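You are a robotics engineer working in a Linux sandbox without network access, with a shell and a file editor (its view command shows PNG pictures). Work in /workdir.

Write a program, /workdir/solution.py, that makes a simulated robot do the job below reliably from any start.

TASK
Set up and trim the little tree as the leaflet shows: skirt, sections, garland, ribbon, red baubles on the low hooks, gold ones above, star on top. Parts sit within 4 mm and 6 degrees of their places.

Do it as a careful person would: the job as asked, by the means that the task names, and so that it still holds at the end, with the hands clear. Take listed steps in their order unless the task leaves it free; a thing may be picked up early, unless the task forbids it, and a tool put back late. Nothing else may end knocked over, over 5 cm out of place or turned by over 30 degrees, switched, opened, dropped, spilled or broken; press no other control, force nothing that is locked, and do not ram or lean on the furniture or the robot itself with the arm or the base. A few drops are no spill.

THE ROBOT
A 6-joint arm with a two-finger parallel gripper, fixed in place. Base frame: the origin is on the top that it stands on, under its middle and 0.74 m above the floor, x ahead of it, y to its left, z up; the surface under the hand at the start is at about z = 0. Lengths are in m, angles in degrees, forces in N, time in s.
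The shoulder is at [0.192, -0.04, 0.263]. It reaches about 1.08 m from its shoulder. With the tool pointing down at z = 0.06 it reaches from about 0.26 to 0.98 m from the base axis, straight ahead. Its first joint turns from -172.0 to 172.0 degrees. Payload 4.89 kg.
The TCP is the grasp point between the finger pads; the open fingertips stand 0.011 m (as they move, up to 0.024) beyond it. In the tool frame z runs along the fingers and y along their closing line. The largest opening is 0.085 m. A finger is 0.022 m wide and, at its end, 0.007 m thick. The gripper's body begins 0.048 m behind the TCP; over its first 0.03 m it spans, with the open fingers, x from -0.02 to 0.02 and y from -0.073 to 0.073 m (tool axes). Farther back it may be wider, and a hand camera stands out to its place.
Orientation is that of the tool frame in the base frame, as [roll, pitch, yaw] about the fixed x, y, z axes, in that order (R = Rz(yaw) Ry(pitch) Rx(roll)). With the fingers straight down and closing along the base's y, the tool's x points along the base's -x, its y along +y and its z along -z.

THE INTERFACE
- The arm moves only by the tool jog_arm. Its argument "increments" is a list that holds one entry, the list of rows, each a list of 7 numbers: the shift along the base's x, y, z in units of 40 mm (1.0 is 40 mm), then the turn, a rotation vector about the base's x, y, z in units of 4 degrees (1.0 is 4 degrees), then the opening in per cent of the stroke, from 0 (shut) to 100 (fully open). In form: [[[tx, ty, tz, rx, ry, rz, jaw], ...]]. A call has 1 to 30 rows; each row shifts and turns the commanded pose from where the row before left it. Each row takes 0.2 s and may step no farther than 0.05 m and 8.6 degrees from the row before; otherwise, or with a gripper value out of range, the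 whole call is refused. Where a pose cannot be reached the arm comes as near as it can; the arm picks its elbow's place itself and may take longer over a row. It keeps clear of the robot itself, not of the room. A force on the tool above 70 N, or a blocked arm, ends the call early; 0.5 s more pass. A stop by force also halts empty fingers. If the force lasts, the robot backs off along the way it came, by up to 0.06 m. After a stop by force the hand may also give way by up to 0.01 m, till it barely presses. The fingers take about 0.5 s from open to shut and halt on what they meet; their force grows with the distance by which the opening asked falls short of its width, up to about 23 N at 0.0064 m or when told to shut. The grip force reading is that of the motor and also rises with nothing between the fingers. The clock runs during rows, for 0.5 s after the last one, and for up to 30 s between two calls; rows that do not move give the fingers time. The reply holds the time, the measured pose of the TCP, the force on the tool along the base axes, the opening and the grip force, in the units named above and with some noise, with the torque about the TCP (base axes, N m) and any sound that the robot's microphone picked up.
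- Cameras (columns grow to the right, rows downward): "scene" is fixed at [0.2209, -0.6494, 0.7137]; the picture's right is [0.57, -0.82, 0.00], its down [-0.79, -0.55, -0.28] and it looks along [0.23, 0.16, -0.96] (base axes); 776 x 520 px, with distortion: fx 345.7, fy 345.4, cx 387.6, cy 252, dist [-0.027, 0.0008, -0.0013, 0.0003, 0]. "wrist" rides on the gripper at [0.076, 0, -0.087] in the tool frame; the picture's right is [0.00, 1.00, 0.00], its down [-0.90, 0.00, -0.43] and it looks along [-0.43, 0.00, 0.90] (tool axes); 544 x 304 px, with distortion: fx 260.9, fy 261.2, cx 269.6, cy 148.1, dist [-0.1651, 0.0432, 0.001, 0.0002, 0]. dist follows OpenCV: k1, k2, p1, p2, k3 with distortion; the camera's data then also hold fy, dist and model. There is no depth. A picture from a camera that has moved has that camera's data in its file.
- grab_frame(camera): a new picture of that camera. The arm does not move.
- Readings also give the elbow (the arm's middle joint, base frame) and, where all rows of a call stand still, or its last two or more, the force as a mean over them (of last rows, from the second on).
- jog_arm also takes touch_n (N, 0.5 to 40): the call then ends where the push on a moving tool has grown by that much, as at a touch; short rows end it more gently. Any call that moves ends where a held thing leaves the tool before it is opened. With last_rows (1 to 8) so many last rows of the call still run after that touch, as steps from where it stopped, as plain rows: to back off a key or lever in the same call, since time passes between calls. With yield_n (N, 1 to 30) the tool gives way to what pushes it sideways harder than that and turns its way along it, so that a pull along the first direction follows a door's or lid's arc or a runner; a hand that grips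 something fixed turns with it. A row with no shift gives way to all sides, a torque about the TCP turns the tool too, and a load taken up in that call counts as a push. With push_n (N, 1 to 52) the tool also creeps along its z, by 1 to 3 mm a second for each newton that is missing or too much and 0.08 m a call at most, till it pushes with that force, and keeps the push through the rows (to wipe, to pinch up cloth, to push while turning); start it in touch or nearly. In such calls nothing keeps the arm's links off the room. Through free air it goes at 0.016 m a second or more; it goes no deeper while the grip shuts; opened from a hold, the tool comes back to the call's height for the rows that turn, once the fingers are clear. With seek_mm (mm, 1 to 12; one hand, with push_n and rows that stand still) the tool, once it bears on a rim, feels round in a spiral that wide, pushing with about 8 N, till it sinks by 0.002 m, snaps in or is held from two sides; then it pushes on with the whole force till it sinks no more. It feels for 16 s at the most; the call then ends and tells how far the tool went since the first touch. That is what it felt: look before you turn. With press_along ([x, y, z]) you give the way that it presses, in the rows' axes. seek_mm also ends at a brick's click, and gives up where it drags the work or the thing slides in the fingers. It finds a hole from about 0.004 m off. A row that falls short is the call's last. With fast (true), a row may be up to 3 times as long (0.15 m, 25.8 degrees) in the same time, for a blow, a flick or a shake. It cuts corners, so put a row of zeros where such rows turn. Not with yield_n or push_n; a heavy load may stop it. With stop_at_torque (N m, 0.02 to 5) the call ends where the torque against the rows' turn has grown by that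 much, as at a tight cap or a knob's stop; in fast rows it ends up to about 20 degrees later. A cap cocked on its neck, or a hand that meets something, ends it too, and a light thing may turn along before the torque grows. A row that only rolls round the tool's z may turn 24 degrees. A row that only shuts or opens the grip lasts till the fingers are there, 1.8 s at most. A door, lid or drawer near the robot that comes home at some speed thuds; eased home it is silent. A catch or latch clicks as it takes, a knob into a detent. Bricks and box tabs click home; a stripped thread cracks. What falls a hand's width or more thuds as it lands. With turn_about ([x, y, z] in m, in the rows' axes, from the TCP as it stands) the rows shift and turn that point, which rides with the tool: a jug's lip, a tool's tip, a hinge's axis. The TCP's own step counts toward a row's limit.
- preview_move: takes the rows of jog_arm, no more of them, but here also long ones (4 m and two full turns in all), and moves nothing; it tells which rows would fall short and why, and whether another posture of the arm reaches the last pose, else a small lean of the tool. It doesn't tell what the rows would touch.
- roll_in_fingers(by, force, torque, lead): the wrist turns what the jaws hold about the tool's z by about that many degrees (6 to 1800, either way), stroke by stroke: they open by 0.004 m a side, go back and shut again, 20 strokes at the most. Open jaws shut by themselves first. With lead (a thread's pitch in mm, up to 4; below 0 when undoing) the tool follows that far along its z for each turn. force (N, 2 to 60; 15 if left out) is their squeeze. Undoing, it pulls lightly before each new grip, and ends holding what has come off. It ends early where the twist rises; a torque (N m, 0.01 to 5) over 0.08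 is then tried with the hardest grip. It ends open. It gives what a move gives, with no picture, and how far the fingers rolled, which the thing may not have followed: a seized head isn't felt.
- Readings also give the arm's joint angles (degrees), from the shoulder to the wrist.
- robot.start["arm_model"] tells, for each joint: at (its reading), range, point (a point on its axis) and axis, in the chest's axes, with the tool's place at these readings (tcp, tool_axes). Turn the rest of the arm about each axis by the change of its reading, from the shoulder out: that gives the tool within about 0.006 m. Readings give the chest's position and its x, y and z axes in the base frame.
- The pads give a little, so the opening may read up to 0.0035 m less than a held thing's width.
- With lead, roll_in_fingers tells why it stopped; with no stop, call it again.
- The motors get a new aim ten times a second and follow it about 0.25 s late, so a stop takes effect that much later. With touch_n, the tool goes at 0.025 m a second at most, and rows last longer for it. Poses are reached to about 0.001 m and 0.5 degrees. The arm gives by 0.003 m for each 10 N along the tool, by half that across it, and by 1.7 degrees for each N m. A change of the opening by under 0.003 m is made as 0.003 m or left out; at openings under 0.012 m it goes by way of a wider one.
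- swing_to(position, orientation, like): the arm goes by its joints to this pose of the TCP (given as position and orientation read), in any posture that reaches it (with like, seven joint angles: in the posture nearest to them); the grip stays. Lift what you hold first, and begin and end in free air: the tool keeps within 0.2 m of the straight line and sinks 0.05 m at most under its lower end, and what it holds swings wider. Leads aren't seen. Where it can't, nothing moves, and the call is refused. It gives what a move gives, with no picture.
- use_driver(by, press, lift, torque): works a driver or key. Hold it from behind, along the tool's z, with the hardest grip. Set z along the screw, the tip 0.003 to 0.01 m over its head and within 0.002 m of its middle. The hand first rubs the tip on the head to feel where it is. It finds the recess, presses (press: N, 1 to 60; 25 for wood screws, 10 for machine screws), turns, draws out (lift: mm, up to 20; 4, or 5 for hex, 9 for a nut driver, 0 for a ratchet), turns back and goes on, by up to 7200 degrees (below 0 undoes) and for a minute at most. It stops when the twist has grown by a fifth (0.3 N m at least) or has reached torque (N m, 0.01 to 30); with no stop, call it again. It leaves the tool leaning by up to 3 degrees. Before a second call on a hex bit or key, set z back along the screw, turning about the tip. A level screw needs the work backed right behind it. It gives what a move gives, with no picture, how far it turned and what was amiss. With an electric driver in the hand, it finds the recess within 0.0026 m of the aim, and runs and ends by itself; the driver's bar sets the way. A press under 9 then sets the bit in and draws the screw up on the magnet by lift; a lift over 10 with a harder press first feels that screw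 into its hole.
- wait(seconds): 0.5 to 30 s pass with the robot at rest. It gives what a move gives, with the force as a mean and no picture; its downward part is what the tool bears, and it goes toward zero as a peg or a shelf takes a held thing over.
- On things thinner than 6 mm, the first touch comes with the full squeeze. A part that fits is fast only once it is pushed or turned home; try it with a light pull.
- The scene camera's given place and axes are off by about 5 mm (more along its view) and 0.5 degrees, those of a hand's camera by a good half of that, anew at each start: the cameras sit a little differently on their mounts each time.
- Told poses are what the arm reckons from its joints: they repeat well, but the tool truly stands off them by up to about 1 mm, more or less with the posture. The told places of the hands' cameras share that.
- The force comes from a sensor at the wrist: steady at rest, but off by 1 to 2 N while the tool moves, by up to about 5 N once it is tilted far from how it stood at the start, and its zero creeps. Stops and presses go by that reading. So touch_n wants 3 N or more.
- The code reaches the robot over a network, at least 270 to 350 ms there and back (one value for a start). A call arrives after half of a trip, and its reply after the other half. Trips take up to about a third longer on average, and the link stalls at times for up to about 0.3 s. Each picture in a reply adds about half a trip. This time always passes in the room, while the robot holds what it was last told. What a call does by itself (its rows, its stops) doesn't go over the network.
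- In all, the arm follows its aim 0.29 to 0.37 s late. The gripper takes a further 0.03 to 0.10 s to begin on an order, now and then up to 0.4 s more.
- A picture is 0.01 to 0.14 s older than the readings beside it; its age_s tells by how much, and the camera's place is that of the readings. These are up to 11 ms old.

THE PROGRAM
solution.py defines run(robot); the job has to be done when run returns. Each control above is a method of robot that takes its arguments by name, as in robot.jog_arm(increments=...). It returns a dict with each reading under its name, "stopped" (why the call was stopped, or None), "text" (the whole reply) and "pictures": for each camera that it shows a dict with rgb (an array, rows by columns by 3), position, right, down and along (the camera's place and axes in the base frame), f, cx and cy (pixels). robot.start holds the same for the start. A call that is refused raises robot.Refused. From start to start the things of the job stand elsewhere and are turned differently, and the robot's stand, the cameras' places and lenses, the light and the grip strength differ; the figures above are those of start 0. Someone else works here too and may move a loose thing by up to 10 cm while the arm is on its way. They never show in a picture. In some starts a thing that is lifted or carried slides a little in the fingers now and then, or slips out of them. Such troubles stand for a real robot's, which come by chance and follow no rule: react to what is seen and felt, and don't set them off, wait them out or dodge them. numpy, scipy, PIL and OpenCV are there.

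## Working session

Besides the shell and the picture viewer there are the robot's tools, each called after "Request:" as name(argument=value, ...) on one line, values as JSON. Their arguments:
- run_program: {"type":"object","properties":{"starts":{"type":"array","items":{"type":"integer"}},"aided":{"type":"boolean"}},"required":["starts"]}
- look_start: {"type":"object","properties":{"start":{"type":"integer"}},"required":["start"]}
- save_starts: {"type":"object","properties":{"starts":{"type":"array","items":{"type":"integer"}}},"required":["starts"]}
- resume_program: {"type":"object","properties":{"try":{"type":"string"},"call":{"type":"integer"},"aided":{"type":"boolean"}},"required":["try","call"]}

Start 0 reads:
t: 0.0
position: [0.0637, -0.4449, 0.2888]
orientation: [-180.0, 0.0, -180.0]
wrist_force: [0.0, 0.0, 0.0]
moment: [0.0, 0.0, 0.0]
finger_gap: 0.0853
grasp_force: 0.0
joint angles: [-107.1, -4.8, 0.0, 118.2, 113.4, 90.0, -107.0]
elbow: [0.077, 0.032, 0.6868]
chest position: [-0.0, -0.0002, 0.2629]
chest axes: [[1.0, 0.0, 0.0], [0.0, 1.0, 0.0], [0.0, 0.0, 1.0]]
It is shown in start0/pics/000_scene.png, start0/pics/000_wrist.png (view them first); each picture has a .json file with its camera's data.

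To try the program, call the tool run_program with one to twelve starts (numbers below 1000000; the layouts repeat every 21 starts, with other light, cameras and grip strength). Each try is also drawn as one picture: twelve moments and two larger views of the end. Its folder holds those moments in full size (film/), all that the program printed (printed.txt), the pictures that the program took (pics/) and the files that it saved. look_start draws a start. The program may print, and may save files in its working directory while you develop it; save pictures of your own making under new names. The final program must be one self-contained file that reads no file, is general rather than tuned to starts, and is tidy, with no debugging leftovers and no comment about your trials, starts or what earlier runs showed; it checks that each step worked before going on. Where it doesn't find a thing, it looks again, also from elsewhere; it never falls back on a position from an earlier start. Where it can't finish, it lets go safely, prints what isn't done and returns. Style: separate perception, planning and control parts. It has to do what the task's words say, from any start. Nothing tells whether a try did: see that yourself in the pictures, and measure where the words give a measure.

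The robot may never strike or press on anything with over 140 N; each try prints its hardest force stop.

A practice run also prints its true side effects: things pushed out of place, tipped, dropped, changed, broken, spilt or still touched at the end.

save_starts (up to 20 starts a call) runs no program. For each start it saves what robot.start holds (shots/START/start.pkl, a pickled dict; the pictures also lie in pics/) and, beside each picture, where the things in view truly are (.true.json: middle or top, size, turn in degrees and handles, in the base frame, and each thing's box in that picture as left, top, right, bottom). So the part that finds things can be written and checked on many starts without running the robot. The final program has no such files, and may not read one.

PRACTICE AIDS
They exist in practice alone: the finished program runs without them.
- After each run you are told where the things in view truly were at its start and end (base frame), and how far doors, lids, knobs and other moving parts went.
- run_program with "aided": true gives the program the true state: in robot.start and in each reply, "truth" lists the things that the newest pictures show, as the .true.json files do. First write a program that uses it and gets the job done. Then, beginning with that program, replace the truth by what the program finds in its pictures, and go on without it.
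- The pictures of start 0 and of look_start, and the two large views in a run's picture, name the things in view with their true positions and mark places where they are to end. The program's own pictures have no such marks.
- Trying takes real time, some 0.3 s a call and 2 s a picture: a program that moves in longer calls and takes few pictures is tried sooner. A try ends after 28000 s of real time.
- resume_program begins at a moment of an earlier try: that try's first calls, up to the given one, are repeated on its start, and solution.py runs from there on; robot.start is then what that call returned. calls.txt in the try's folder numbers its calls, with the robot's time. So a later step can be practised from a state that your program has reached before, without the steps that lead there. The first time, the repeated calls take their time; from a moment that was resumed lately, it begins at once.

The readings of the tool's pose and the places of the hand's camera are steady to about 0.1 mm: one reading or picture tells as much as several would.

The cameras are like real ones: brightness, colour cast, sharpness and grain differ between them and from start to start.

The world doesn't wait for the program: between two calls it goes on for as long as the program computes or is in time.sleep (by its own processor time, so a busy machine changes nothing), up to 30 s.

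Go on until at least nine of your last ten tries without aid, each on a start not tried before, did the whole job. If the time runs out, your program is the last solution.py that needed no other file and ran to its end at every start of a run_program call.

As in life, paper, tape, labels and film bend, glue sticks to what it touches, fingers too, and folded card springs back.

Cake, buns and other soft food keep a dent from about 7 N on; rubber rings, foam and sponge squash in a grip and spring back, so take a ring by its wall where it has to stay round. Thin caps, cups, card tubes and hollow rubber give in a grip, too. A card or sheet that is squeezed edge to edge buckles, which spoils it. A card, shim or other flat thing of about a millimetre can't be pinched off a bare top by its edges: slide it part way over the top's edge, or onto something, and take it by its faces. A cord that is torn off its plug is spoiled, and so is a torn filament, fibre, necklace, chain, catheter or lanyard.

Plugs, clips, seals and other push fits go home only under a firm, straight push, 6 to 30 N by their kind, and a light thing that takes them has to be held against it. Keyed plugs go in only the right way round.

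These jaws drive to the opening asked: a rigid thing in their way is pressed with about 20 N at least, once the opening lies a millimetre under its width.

```bash
cd /workdir; ls -laR . | head -50; cat start0/pics/*.json; nproc; free -g; python3 -V; python3 -c "import cv2, scipy, numpy; print(cv2.__version__, scipy.__version__, numpy.__version__)"
```

```text
.:
total 16
drwxr-xr-x  4 agent agent 4096 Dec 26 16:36 .
drwxr-xr-x 22 root  root  4096 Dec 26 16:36 ..
drwxr-xr-x  2 agent agent 4096 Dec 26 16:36 pics
drwxr-xr-x  3 agent agent 4096 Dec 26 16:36 start0

./pics:
total 8
drwxr-xr-x 2 agent agent 4096 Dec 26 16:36 .
drwxr-xr-x 4 agent agent 4096 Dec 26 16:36 ..

./start0:
total 12
drwxr-xr-x 3 agent agent 4096 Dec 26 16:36 .
drwxr-xr-x 4 agent agent 4096 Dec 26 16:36 ..
drwxr-xr-x 2 agent agent 4096 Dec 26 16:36 pics

./start0/pics:
total 920
drwxr-xr-x 2 agent agent   4096 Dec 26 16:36 .
drwxr-xr-x 3 agent agent   4096 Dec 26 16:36 ..
-rw-r--r-- 1 agent agent    277 Jan  1  1970 000_scene.json
-rw-r--r-- 1 agent agent 636025 Jan  1  1970 000_scene.png
-rw-r--r-- 1 agent agent    273 Jan  1  1970 000_wrist.json
-rw-r--r-- 1 agent agent 285847 Jan  1  1970 000_wrist.png
{"position": [0.2209, -0.6494, 0.7137], "right": [0.5698, -0.8218, 0.0], "down": [-0.7883, -0.5466, -0.2826], "along": [0.2323, 0.1611, -0.9592], "f": 345.7, "cx": 387.6, "cy": 252.0, "fy": 345.4, "dist": [-0.027, 0.0008, -0.0013, 0.0003, 0], "model": "radial", "age_s": 0.032}{"position": [-0.0137, -0.4449, 0.375], "right": [0.0002, 1.0, 0.0005], "down": [0.9025, -0.0004, 0.4306], "along": [0.4306, 0.0003, -0.9025], "f": 260.9, "cx": 269.6, "cy": 148.1, "fy": 261.2, "dist": [-0.1651, 0.0432, 0.001, 0.0002, 0], "model": "radial", "age_s": 0.029}2
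               total        used        free      shared  buff/cache   available
Mem:               3           0           3           0           0           3
Swap:              0           0           0
Python 3.13.15
4.12.0 1.16.1 2.3.5
```

View /workdir/start0/pics/000_scene.png

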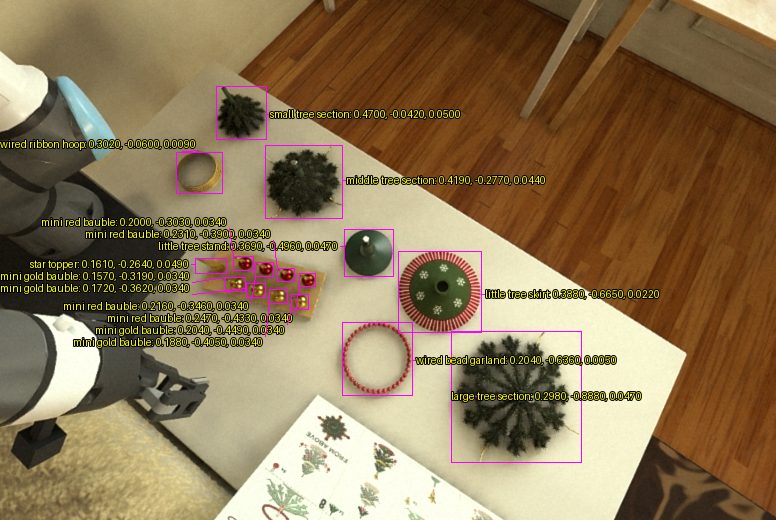

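View /workdir/start0/pics/000_wrist.png

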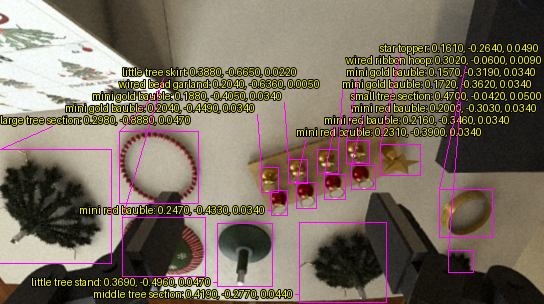

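Request:
save_starts(starts=[0,1,2,3,4,5,6,7,8,9,10,11,12,13,14,15,16,17,18,19])

```text
shots/0: start.pkl, pics/000_scene.true.json, pics/000_wrist.true.json
shots/1: start.pkl, pics/000_scene.true.json, pics/000_wrist.true.json
shots/2: start.pkl, pics/000_scene.true.json, pics/000_wrist.true.json
shots/3: start.pkl, pics/000_scene.true.json, pics/000_wrist.true.json
shots/4: start.pkl, pics/000_scene.true.json, pics/000_wrist.true.json
shots/5: start.pkl, pics/000_scene.true.json, pics/000_wrist.true.json
shots/6: start.pkl, pics/000_scene.true.json, pics/000_wrist.true.json
shots/7: start.pkl, pics/000_scene.true.json, pics/000_wrist.true.json
shots/8: start.pkl, pics/000_scene.true.json, pics/000_wrist.true.json
shots/9: start.pkl, pics/000_scene.true.json, pics/000_wrist.true.json
shots/10: start.pkl, pics/000_scene.true.json, pics/000_wrist.true.json
shots/11: start.pkl, pics/000_scene.true.json, pics/000_wrist.true.json
shots/12: start.pkl, pics/000_scene.true.json, pics/000_wrist.true.json
shots/13: start.pkl, pics/000_scene.true.json, pics/000_wrist.true.json
shots/14: start.pkl, pics/000_scene.true.json, pics/000_wrist.true.json
shots/15: start.pkl, pics/000_scene.true.json, pics/000_wrist.true.json
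shots/16: start.pkl, pics/000_scene.true.json, pics/000_wrist.true.json
shots/17: start.pkl, pics/000_scene.true.json, pics/000_wrist.true.json
shots/18: start.pkl, pics/000_scene.true.json, pics/000_wrist.true.json
shots/19: start.pkl, pics/000_scene.true.json, pics/000_wrist.true.json
```

```bash
cd /workdir; ls -laR shots/0; cat shots/0/pics/000_scene.true.json; echo; python3 -c "
import pickle
d=pickle.load(open('shots/0/start.pkl','rb'))
for k,v in d.items():
    if k=='pictures':
        for c,p in v.items():
            print(c,{a:(b if a!='rgb' else b.shape) for a,b in p.items()})
    else: print(k,':',v)
"
```

```text
shots/0:
total 1684
drwxr-xr-x  3 agent agent    4096 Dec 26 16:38 .
drwxr-xr-x 22 agent agent    4096 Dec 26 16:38 ..
drwxr-xr-x  2 agent agent    4096 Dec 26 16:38 pics
-rw-r--r--  1 agent agent 1709591 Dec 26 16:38 start.pkl

shots/0/pics:
total 916
drwxr-xr-x 2 agent agent   4096 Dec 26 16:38 .
drwxr-xr-x 3 agent agent   4096 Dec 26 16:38 ..
-rw-r--r-- 1 agent agent    277 Jan  1  1970 000_scene.json
-rw-r--r-- 1 agent agent 634241 Jan  1  1970 000_scene.png
-rw-r--r-- 1 agent agent   2875 Jan  1  1970 000_scene.true.json
-rw-r--r-- 1 agent agent    273 Jan  1  1970 000_wrist.json
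-rw-r--r-- 1 agent agent 275480 Jan  1  1970 000_wrist.png
-rw-r--r-- 1 agent agent   2875 Jan  1  1970 000_wrist.true.json
{"time_s": 0.0, "things": [{"name": "little tree stand", "centre": [0.369, -0.496, 0.047], "size": [0.104, 0.104, 0.094], "yaw": 82.0, "tilt": 0, "foot_top_z": [0.0, 0.094], "box": [344, 229, 393, 276]}, {"name": "mini red bauble", "centre": [0.247, -0.433, 0.034], "size": [0.028, 0.028, 0.056], "yaw": 110.0, "tilt": 0, "foot_top_z": [0.006, 0.062], "box": [299, 273, 315, 286]}, {"name": "mini red bauble", "centre": [0.231, -0.39, 0.034], "size": [0.028, 0.028, 0.056], "yaw": 110.0, "tilt": 0, "foot_top_z": [0.006, 0.062], "box": [277, 268, 294, 281]}, {"name": "large tree section", "centre": [0.298, -0.888, 0.047], "size": [0.272, 0.272, 0.103], "yaw": 93.0, "tilt": 0, "foot_top_z": [-0.005, 0.098], "box": [451, 331, 581, 462]}, {"name": "mini red bauble", "centre": [0.216, -0.346, 0.034], "size": [0.028, 0.028, 0.056], "yaw": 110.0, "tilt": 0, "foot_top_z": [0.006, 0.062], "box": [255, 262, 273, 276]}, {"name": "mini red bauble", "centre": [0.2, -0.303, 0.034], "size": [0.028, 0.028, 0.056], "yaw": 110.0, "tilt": 0, "foot_top_z": [0.006, 0.062], "box": [233, 256, 253, 270]}, {"name": "small tree section", "centre": [0.47, -0.042, 0.05], "size": [0.127, 0.128, 0.109], "yaw": 102.0, "tilt": 0, "foot_top_z": [-0.005, 0.104], "box": [216, 86, 266, 139]}, {"name": "mini gold bauble", "centre": [0.204, -0.449, 0.034], "size": [0.028, 0.028, 0.056], "yaw": 110.0, "tilt": 0, "foot_top_z": [0.006, 0.062], "box": [291, 294, 308, 309]}, {"name": "mini gold bauble", "centre": [0.188, -0.405, 0.034], "size": [0.028, 0.028, 0.056], "yaw": 110.0, "tilt": 0, "foot_top_z": [0.006, 0.062], "box": [269, 289, 287, 303]}, {"name": "wired bead garland", "centre": [0.204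, -0.636, 0.005], "size": [0.14, 0.14, 0.014], "yaw": 84.0, "tilt": 0, "foot_top_z": [-0.002, 0.012], "box": [342, 322, 412, 395]}, {"name": "mini gold bauble", "centre": [0.172, -0.362, 0.034], "size": [0.028, 0.028, 0.056], "yaw": 110.0, "tilt": 0, "foot_top_z": [0.006, 0.062], "box": [246, 283, 265, 297]}, {"name": "mini gold bauble", "centre": [0.157, -0.319, 0.034], "size": [0.028, 0.028, 0.056], "yaw": 110.0, "tilt": 0, "foot_top_z": [0.006, 0.062], "box": [225, 277, 245, 291]}, {"name": "middle tree section", "centre": [0.419, -0.277, 0.044], "size": [0.222, 0.222, 0.097], "yaw": 91.0, "tilt": 0, "foot_top_z": [-0.005, 0.092], "box": [265, 145, 342, 218]}, {"name": "wired ribbon hoop", "centre": [0.302, -0.06, 0.009], "size": [0.104, 0.104, 0.018], "yaw": 53.0, "tilt": 0, "foot_top_z": [0.0, 0.018], "box": [176, 152, 222, 193]}, {"name": "star topper", "centre": [0.161, -0.264, 0.049], "size": [0.057, 0.018, 0.078], "yaw": 110.0, "tilt": 0, "foot_top_z": [0.01, 0.088], "box": [195, 258, 226, 273]}, {"name": "little tree skirt", "centre": [0.388, -0.665, 0.022], "size": [0.17, 0.166, 0.044], "yaw": 84.0, "tilt": 0, "foot_top_z": [0.0, 0.044], "box": [398, 251, 481, 332]}]}
stopped : None
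text : t: 0.0
position: [0.0637, -0.4449, 0.2888]
orientation: [-180.0, 0.0, -180.0]
wrist_force: [0.0, 0.0, 0.0]
moment: [0.0, 0.0, 0.0]
finger_gap: 0.0853
grasp_force: 0.0
joint angles: [-107.1, -4.8, 0.0, 118.2, 113.4, 90.0, -107.0]
elbow: [0.077, 0.032, 0.6868]
chest position: [-0.0, -0.0002, 0.2629]
chest axes: [[1.0, 0.0, 0.0], [0.0, 1.0, 0.0], [0.0, 0.0, 1.0]]
t : 0.0
position : [0.0637, -0.4449, 0.2888]
orientation : [-180.0, 0.0, -180.0]
wrist_force : [0.0, 0.0, 0.0]
moment : [0.0, 0.0, 0.0]
finger_gap : 0.0853
grasp_force : 0.0
joint angles : [-107.1, -4.8, 0.0, 118.2, 113.4, 90.0, -107.0]
elbow : [0.077, 0.032, 0.6868]
chest position : [-0.0, -0.0002, 0.2629]
chest axes : [[1.0, 0.0, 0.0], [0.0, 1.0, 0.0], [0.0, 0.0, 1.0]]
scene {'position': array([ 0.2209, -0.6494,  0.7137]), 'right': array([ 0.5698, -0.8218,  0.    ]), 'down': array([-0.7883, -0.5466, -0.2826]), 'along': array([ 0.2323,  0.1611, -0.9592]), 'f': 345.7, 'cx': 387.6, 'cy': 252.0, 'fy': 345.4, 'dist': array([-0.027 ,  0.0008, -0.0013,  0.0003,  0.    ]), 'model': 'radial', 'age_s': 0.032, 'rgb': (520, 776, 3)}
wrist {'position': array([-0.0137, -0.4449,  0.375 ]), 'right': array([2.e-04, 1.e+00, 5.e-04]), 'down': array([ 9.025e-01, -4.000e-04,  4.306e-01]), 'along': array([ 4.306e-01,  3.000e-04, -9.025e-01]), 'f': 260.9, 'cx': 269.6, 'cy': 148.1, 'fy': 261.2, 'dist': array([-0.1651,  0.0432,  0.001 ,  0.0002,  0.    ]), 'model': 'radial', 'age_s': 0.029, 'rgb': (304, 544, 3)}
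arm_model : {'at': [-107.05, -4.78, 0.0, 118.16, 113.39, 90.02, -107.03], 'range': [[-170.0, 170.0], [-95.0, 112.0], [0.0, 0.0], [2.0, 164.0], [-66.0, 273.0], [-170.0, 170.0], [-175.0, 175.0]], 'point': [[0.06, 0.0, 0.0], [0.1919, -0.0405, 0.0], [0.1919, -0.0405, 0.0], [0.0771, 0.0318, 0.4236], [-0.0284, -0.3122, 0.268], [0.093, -0.3494, 0.268], [0.0636, -0.445, 0.168]], 'axis': [[0.0, 0.0, 1.0], [0.956, -0.2932, 0.0], [0.0, 0.0, 0.0], [0.956, -0.2932, 0.0], [-0.956, 0.2932, 0.0], [0.2932, 0.956, -0.0001], [-0.0003, 0.0, -1.0]], 'slides': [False, False, False, False, False, False, False], 'tcp': [0.0636, -0.445, 0.0259], 'tool_axes': [[-1.0, 0.0003, 0.0003], [0.0003, 1.0, 0.0], [-0.0003, 0.0, -1.0]]}
```

```bash
cd /workdir; mkdir -p view; python3 -c "
import cv2,numpy as np
for g in range(2):
    ims=[cv2.imread(f'shots/{i}/pics/000_scene.png') for i in range(g*6,g*6+6)]
    print([i.shape for i in ims])
    ims=[cv2.resize(i,(776,520)) for i in ims]
    cv2.imwrite(f'view/sc{g}.png',np.vstack([np.hstack(ims[k:k+2]) for k in (0,2,4)]))
im=cv2.imread('shots/0/pics/000_scene.png')
cv2.imwrite('view/s0.png',cv2.resize(im[60:520,150:620],None,fx=3,fy=3,interpolation=cv2.INTER_CUBIC))
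im=cv2.imread('shots/0/pics/000_wrist.png')
cv2.imwrite('view/w0.png',cv2.resize(im,None,fx=3,fy=3,interpolation=cv2.INTER_CUBIC))
"
```

```text
[(520, 776, 3), (520, 776, 3), (520, 776, 3), (520, 776, 3), (520, 776, 3), (520, 776, 3)]
[(520, 776, 3), (520, 776, 3), (520, 776, 3), (520, 776, 3), (520, 776, 3), (520, 776, 3)]
```

View /workdir/view/sc0.png

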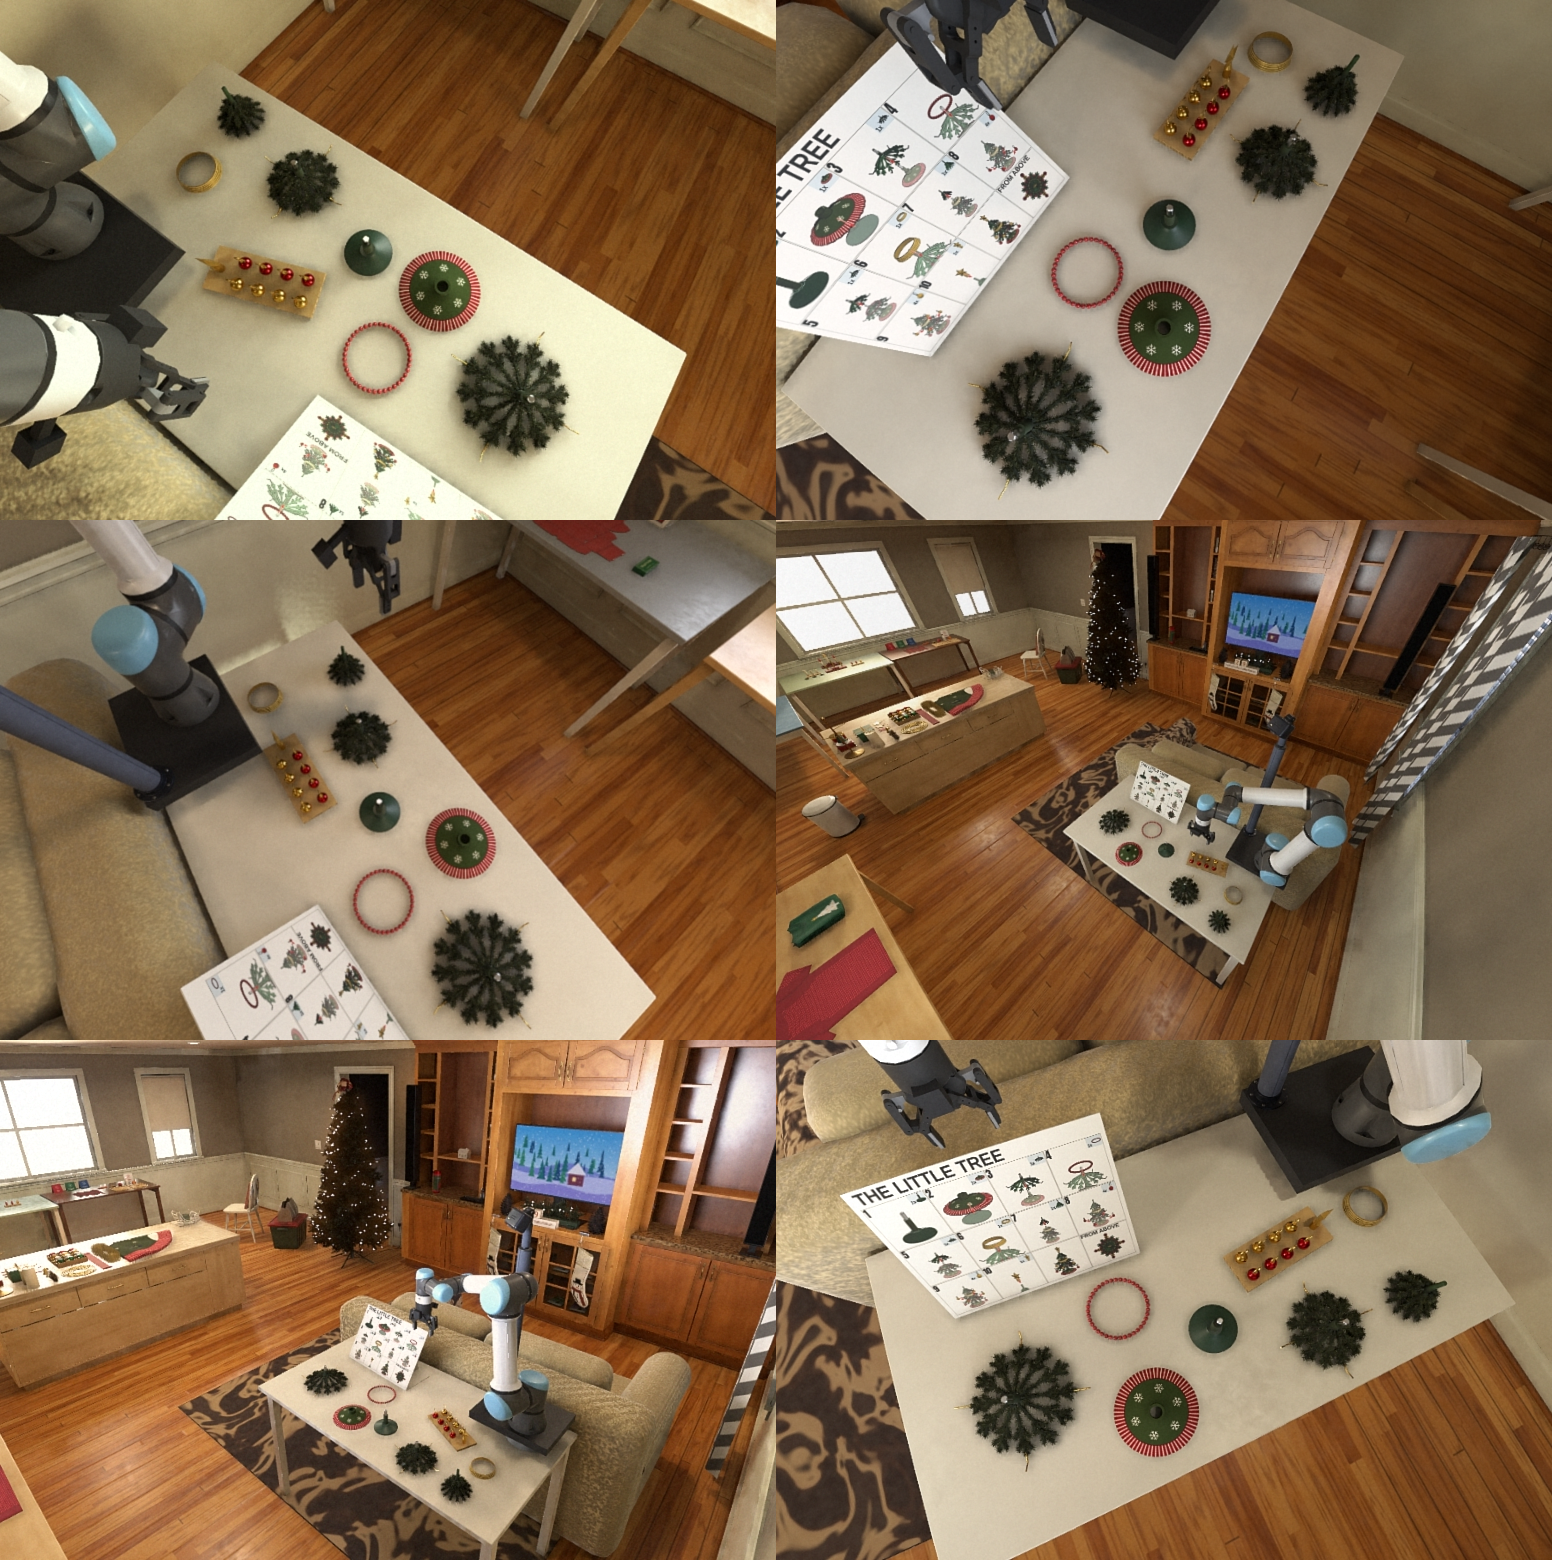

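View /workdir/view/s0.png

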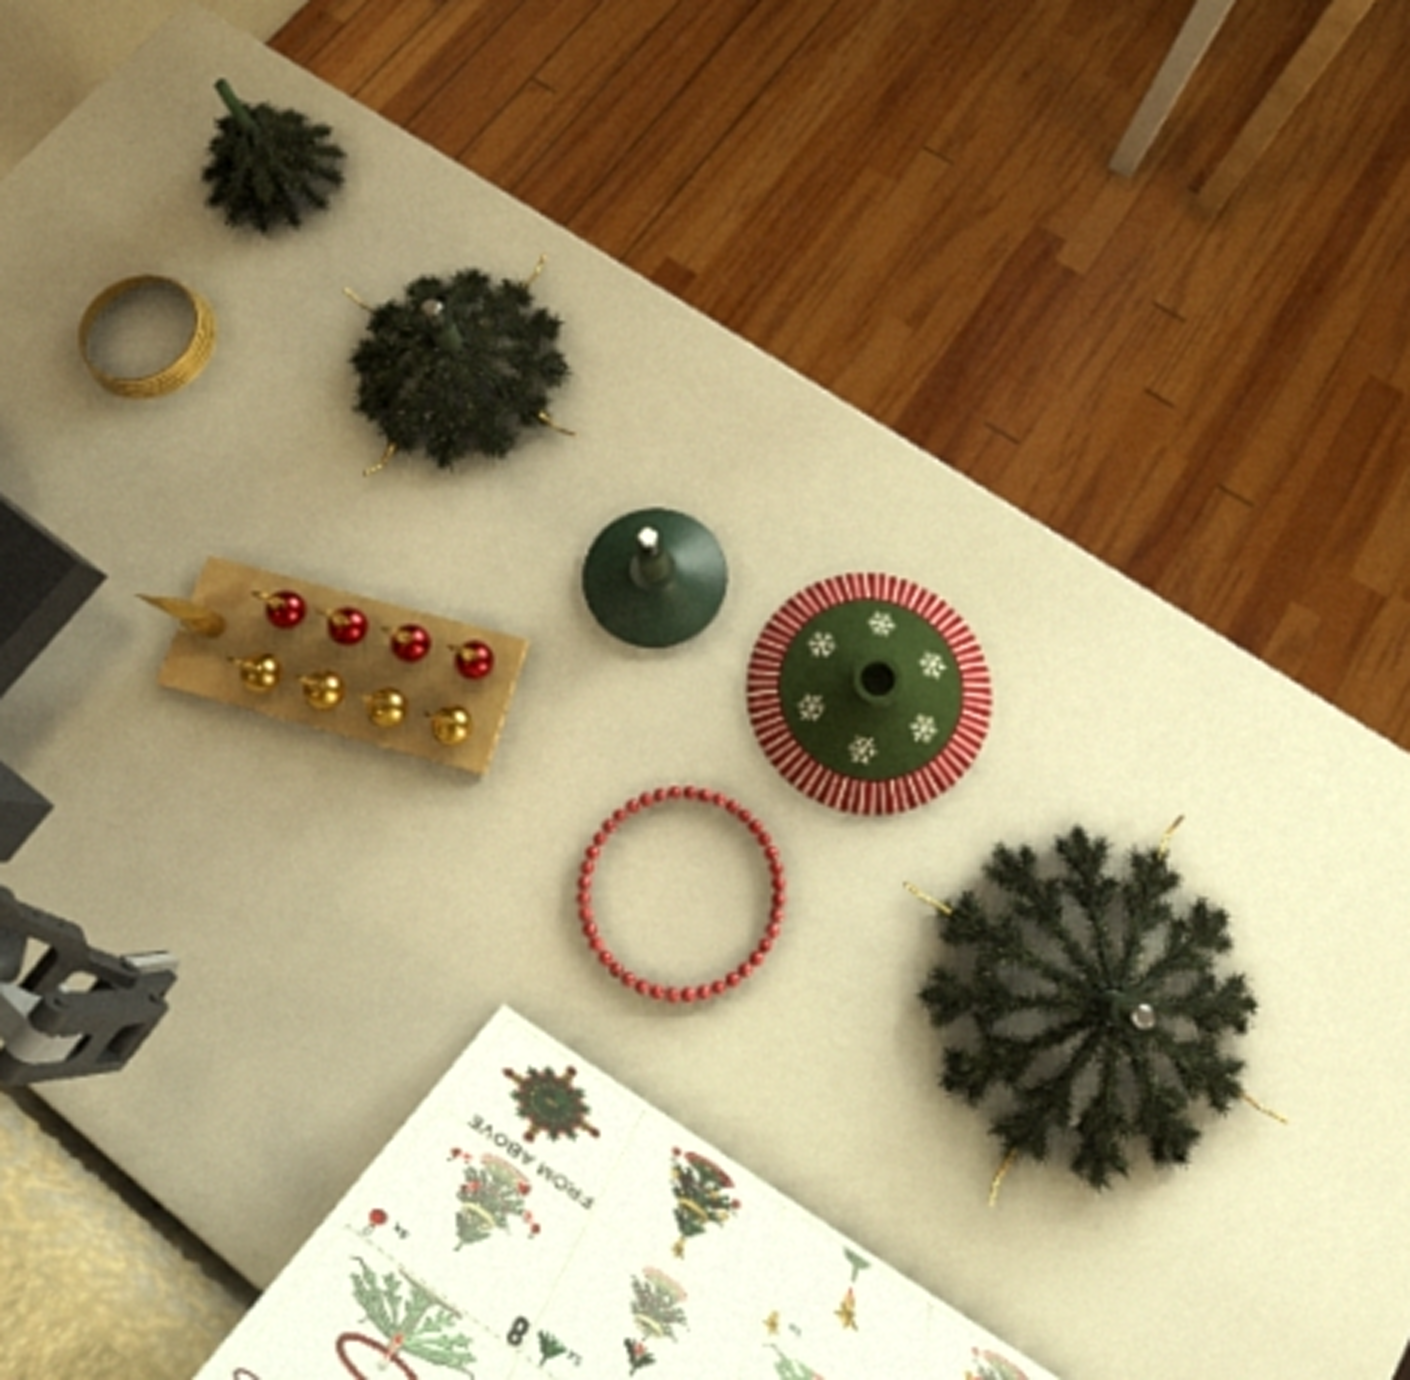

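View /workdir/view/w0.png

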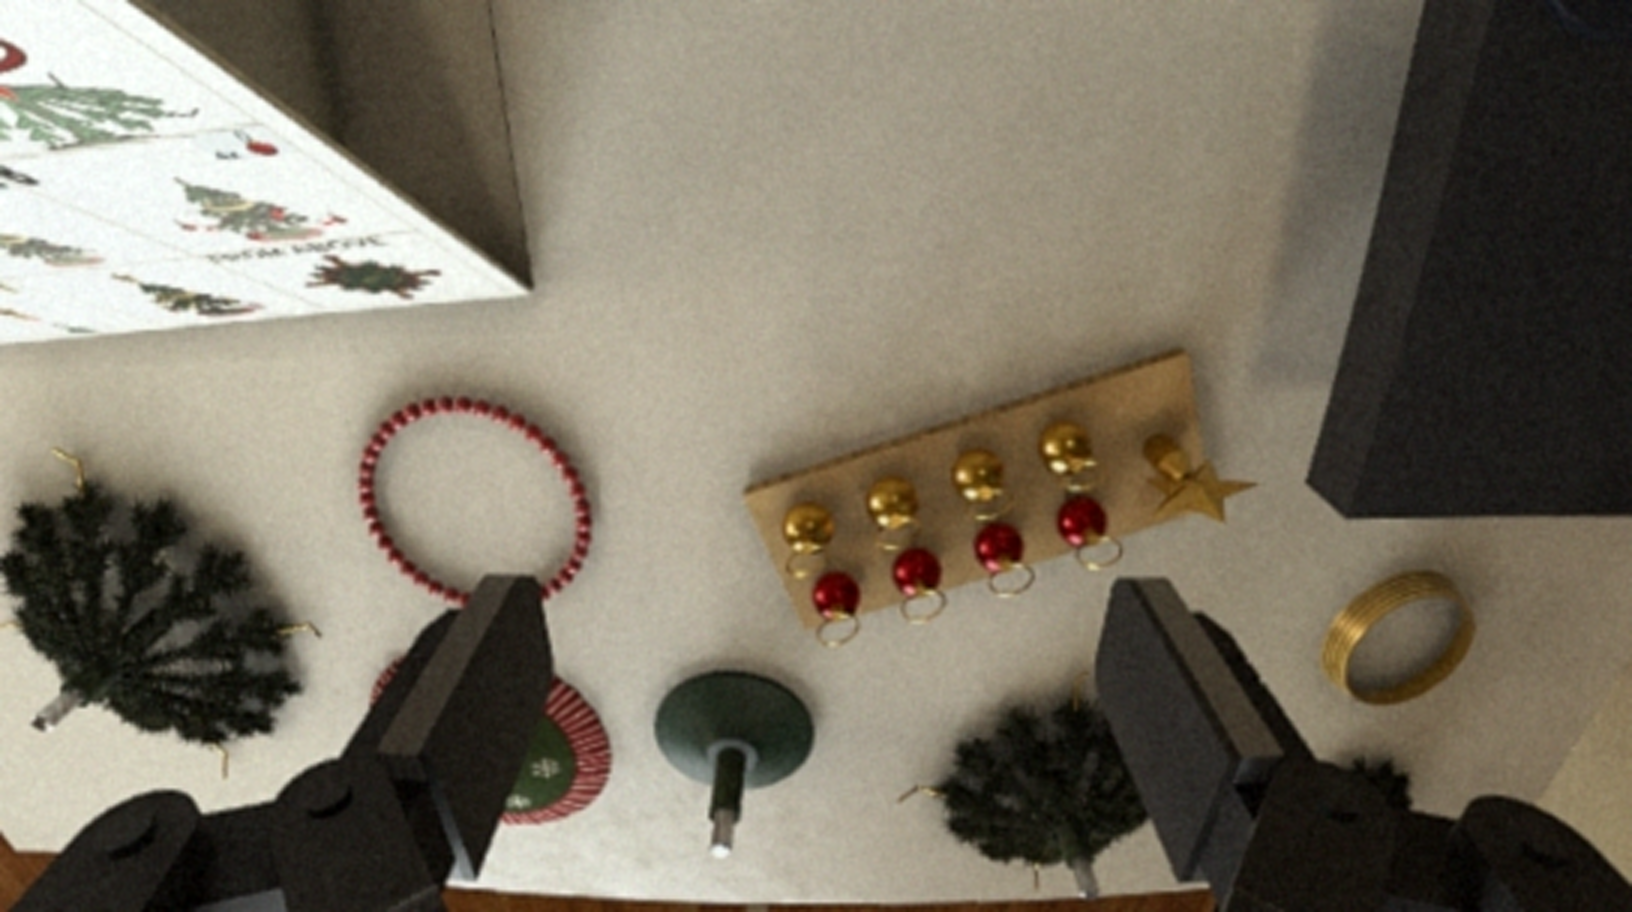

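```bash
cd /workdir; python3 -c "
import cv2,numpy as np
ims=[cv2.imread(f'shots/{i}/pics/000_scene.png') for i in range(6,20)]
print([i.shape for i in ims])
ims=[cv2.resize(i,(517,346),interpolation=cv2.INTER_AREA) for i in ims]
ims.append(ims[0]*0)
cv2.imwrite(f'view/sc1.png',np.vstack([np.hstack(ims[k:k+3]) for k in (0,3,6,9,12)]))
"
python3 -c "
import json,pickle,numpy as np
for i in range(20):
    d=pickle.load(open(f'shots/{i}/start.pkl','rb'))
    T=json.load(open(f'shots/{i}/pics/000_scene.true.json'))['things']
    p=d['pictures']['scene'];w=d['pictures']['wrist']
    print(i,d['position'],d['orientation'],d['joint angles'],'cam',p['position'],round(p['f']),round(w['f']),w['rgb'].shape,len(T))
    s=''
    for n in ['stand','skirt','large','middle','small','garland','ribbon','star']:
        for t in T:
            if n in t['name']: s+=f\" {n[:4]}({t['centre'][0]:.2f},{t['centre'][1]:.2f},{t['yaw']:.0f})\"
    print('   ',s)
"
```

```text
[(520, 776, 3), (520, 776, 3), (520, 776, 3), (520, 776, 3), (520, 776, 3), (520, 776, 3), (520, 776, 3), (520, 776, 3), (520, 776, 3), (520, 776, 3), (520, 776, 3), (520, 776, 3), (520, 776, 3), (520, 776, 3)]
0 [0.0637, -0.4449, 0.2888] [-180.0, 0.0, -180.0] [-107.1, -4.8, 0.0, 118.2, 113.4, 90.0, -107.0] cam [ 0.2209 -0.6494  0.7137] 346 261 (304, 544, 3) 16
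     stan(0.37,-0.50,82) skir(0.39,-0.67,84) larg(0.30,-0.89,93) midd(0.42,-0.28,91) smal(0.47,-0.04,102) garl(0.20,-0.64,84) ribb(0.30,-0.06,53) star(0.16,-0.26,110)
1 [0.143, -0.5216, 0.3101] [179.9, 0.1, 180.0] [-95.7, 5.7, 0.0, 104.2, 109.8, 90.0, -95.7] cam [ 0.3996 -0.6494  0.5536] 294 261 (304, 544, 3) 16
     stan(0.31,-0.50,68) skir(0.41,-0.67,91) larg(0.30,-0.91,99) midd(0.43,-0.27,90) smal(0.46,-0.05,88) garl(0.23,-0.66,91) ribb(0.29,-0.02,82) star(0.24,-0.14,88)
2 [0.4916, -0.2062, 0.3369] [-180.0, -0.1, -179.9] [-41.8, -2.3, 0.0, 108.4, 106.0, 90.0, -41.9] cam [ 0.2208 -0.6489  0.7138] 294 261 (304, 544, 3) 16
     stan(0.31,-0.49,90) skir(0.43,-0.66,97) larg(0.30,-0.89,93) midd(0.39,-0.29,82) smal(0.47,-0.07,96) garl(0.20,-0.67,90) ribb(0.23,-0.01,56) star(0.19,-0.20,89)
3 [0.287, -0.3367, 0.327] [179.9, 0.0, 180.0] [-75.3, -12.7, 0.0, 118.7, 106.0, 90.0, -75.3] cam [ 1.0476 -0.0255  1.5143] 272 261 (304, 544, 3) 16
     stan(0.28,-0.55,74) skir(0.43,-0.72,90) larg(0.31,-0.97,100) midd(0.43,-0.32,91) smal(0.47,-0.08,108) garl(0.21,-0.72,92) ribb(0.30,-0.08,82) star(0.19,-0.20,105)
4 [0.0346, -0.5593, 0.3073] [-180.0, 0.0, -180.0] [-106.5, 10.1, 0.0, 99.6, 109.7, 90.0, -106.4] cam [1.5611 0.598  1.3836] 479 261 (304, 544, 3) 16
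     stan(0.37,-0.48,88) skir(0.42,-0.64,90) larg(0.32,-0.92,113) midd(0.43,-0.27,92) smal(0.46,-0.07,93) garl(0.22,-0.65,93) ribb(0.30,-0.05,94) star(0.24,-0.18,68)
5 [-0.0921, -0.7706, 0.2671] [-180.0, 0.0, -180.0] [-111.0, 42.6, 0.0, 57.3, 99.8, 90.0, -111.0] cam [ 0.3987 -0.6494  0.7116] 346 261 (304, 544, 3) 16
     stan(0.33,-0.50,120) skir(0.43,-0.68,90) larg(0.30,-0.91,74) midd(0.43,-0.28,87) smal(0.45,-0.07,92) garl(0.21,-0.67,90) ribb(0.22,-0.04,98) star(0.22,-0.19,98)
6 [-0.019, -0.5852, 0.3499] [179.9, -0.1, -179.9] [-110.8, 12.6, 0.0, 90.0, 102.6, 90.1, -110.8] cam [1.2688 0.3459 1.3292] 383 261 (304, 544, 3) 16
     stan(0.38,-0.49,108) skir(0.42,-0.67,86) larg(0.28,-0.92,76) midd(0.41,-0.28,95) smal(0.46,-0.06,81) garl(0.21,-0.66,91) ribb(0.24,-0.04,93) star(0.20,-0.25,83)
7 [0.4658, -0.2418, 0.3157] [-180.0, 0.0, 180.0] [-47.3, -2.3, 0.0, 111.6, 109.3, 90.0, -47.2] cam [1.0114 0.1644 1.1494] 300 261 (304, 544, 3) 16
     stan(0.36,-0.49,69) skir(0.44,-0.67,85) larg(0.33,-0.93,82) midd(0.43,-0.28,87) smal(0.46,-0.04,97) garl(0.23,-0.67,79) ribb(0.30,-0.01,86) star(0.17,-0.20,74)
8 [0.5831, -0.2071, 0.3324] [-180.0, 0.0, -179.9] [-35.4, 9.5, 0.0, 96.5, 105.9, 90.0, -35.4] cam [ 0.0515 -0.6486  0.7142] 346 261 (304, 544, 3) 16
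     stan(0.30,-0.51,80) skir(0.43,-0.68,90) larg(0.35,-0.89,95) midd(0.38,-0.27,88) smal(0.47,-0.05,93) garl(0.21,-0.67,90) ribb(0.28,-0.07,73) star(0.19,-0.20,66)
9 [-0.0827, -0.7715, 0.2881] [180.0, 0.0, 180.0] [-110.3, 41.9, 0.0, 55.3, 97.2, 90.0, -110.4] cam [ 0.3988 -0.4997  0.7137] 348 261 (304, 544, 3) 16
     stan(0.29,-0.49,113) skir(0.43,-0.67,89) larg(0.30,-0.92,109) midd(0.41,-0.27,86) smal(0.45,-0.06,96) garl(0.22,-0.66,91) ribb(0.19,-0.06,93) star(0.17,-0.17,96)
10 [0.1291, -0.6056, 0.3243] [179.9, 0.0, 180.0] [-96.2, 16.0, 0.0, 89.5, 105.5, 90.0, -96.2] cam [ 0.22   -0.6484  0.5539] 294 261 (304, 544, 3) 16
     stan(0.29,-0.52,94) skir(0.45,-0.67,96) larg(0.31,-0.92,88) midd(0.42,-0.30,84) smal(0.45,-0.08,97) garl(0.25,-0.67,99) ribb(0.30,-0.00,98) star(0.22,-0.17,92)
11 [0.421, -0.4896, 0.2928] [-180.0, 0.0, -179.9] [-66.4, 17.1, 0.0, 93.0, 110.1, 90.0, -66.4] cam [ 0.2206 -0.6494  0.5536] 294 261 (304, 544, 3) 16
     stan(0.37,-0.52,88) skir(0.43,-0.68,90) larg(0.31,-0.92,74) midd(0.43,-0.29,85) smal(0.47,-0.04,85) garl(0.20,-0.65,93) ribb(0.25,-0.01,74) star(0.21,-0.26,94)
12 [0.3369, -0.3553, 0.3206] [-179.9, 0.0, -179.9] [-69.4, -5.7, 0.0, 114.0, 108.4, 90.0, -69.4] cam [ 0.0519 -0.6491  0.5542] 336 261 (304, 544, 3) 16
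     stan(0.31,-0.51,87) skir(0.44,-0.67,89) larg(0.32,-0.91,84) midd(0.38,-0.32,89) smal(0.46,-0.04,72) garl(0.21,-0.65,93) ribb(0.27,-0.03,69) star(0.18,-0.20,62)
13 [-0.0248, -0.5599, 0.2933] [-179.9, 0.3, -179.8] [-112.4, 11.6, 0.0, 99.9, 111.5, 89.7, -112.6] cam [ 0.3985 -0.4996  0.7139] 294 261 (304, 544, 3) 16
     stan(0.28,-0.50,66) skir(0.43,-0.68,90) larg(0.37,-0.92,87) midd(0.43,-0.29,90) smal(0.46,-0.06,104) garl(0.23,-0.68,81) ribb(0.20,-0.04,65) star(0.23,-0.16,72)
14 [0.5634, -0.28, 0.2837] [180.0, 0.1, 180.0] [-42.5, 13.4, 0.0, 99.3, 112.7, 90.0, -42.6] cam [0.8862 0.1362 1.5305] 267 261 (304, 544, 3) 9
     stan(0.29,-0.52,98) skir(0.45,-0.66,91) larg(0.34,-0.91,96) midd(0.42,-0.28,90) smal(0.46,-0.06,82) garl(0.22,-0.67,86) ribb(0.25,-0.07,72) star(0.24,-0.21,88)
15 [0.1155, -0.585, 0.306] [180.0, 0.0, 180.0] [-97.8, 13.8, 0.0, 95.2, 109.0, 90.0, -97.8] cam [ 0.2201 -0.4997  0.7135] 329 261 (304, 544, 3) 16
     stan(0.38,-0.48,76) skir(0.40,-0.65,88) larg(0.30,-0.92,104) midd(0.41,-0.28,94) smal(0.47,-0.06,84) garl(0.20,-0.64,74) ribb(0.26,-0.06,125) star(0.20,-0.18,80)
16 [0.4069, -0.1693, 0.3367] [180.0, 0.0, 180.0] [-46.3, -16.3, 0.0, 119.9, 103.6, 90.0, -46.3] cam [ 0.0516 -0.4988  0.7141] 320 261 (304, 544, 3) 16
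     stan(0.35,-0.47,102) skir(0.42,-0.66,79) larg(0.39,-0.90,95) midd(0.42,-0.28,90) smal(0.47,-0.04,90) garl(0.22,-0.65,87) ribb(0.30,-0.04,75) star(0.19,-0.18,107)
17 [0.5182, -0.0975, 0.286] [-180.0, 0.1, -179.9] [-28.6, -1.3, 0.0, 115.3, 114.1, 90.0, -28.8] cam [ 0.2195 -0.4992  0.7136] 294 261 (304, 544, 3) 16
     stan(0.38,-0.51,95) skir(0.43,-0.68,90) larg(0.32,-0.89,85) midd(0.43,-0.32,93) smal(0.47,-0.09,84) garl(0.23,-0.58,94) ribb(0.20,-0.14,93) star(0.21,-0.24,98)
18 [0.1451, -0.5501, 0.348] [180.0, 0.0, -180.0] [-95.1, 8.1, 0.0, 95.7, 103.8, 90.0, -95.2] cam [ 0.3996 -0.4998  0.7135] 392 261 (304, 544, 3) 16
     stan(0.34,-0.49,70) skir(0.41,-0.66,91) larg(0.31,-0.91,72) midd(0.38,-0.28,95) smal(0.47,-0.03,88) garl(0.20,-0.65,92) ribb(0.29,-0.00,98) star(0.09,-0.25,111)
19 [0.6017, -0.1424, 0.2943] [180.0, 0.0, 180.0] [-28.6, 10.8, 0.0, 100.8, 111.6, 90.0, -28.6] cam [ 0.0523 -0.4997  0.5544] 347 261 (304, 544, 3) 16
     stan(0.31,-0.47,89) skir(0.39,-0.66,86) larg(0.35,-0.92,110) midd(0.44,-0.28,91) smal(0.47,-0.06,104) garl(0.21,-0.66,92) ribb(0.28,-0.05,109) star(0.19,-0.19,92)
```

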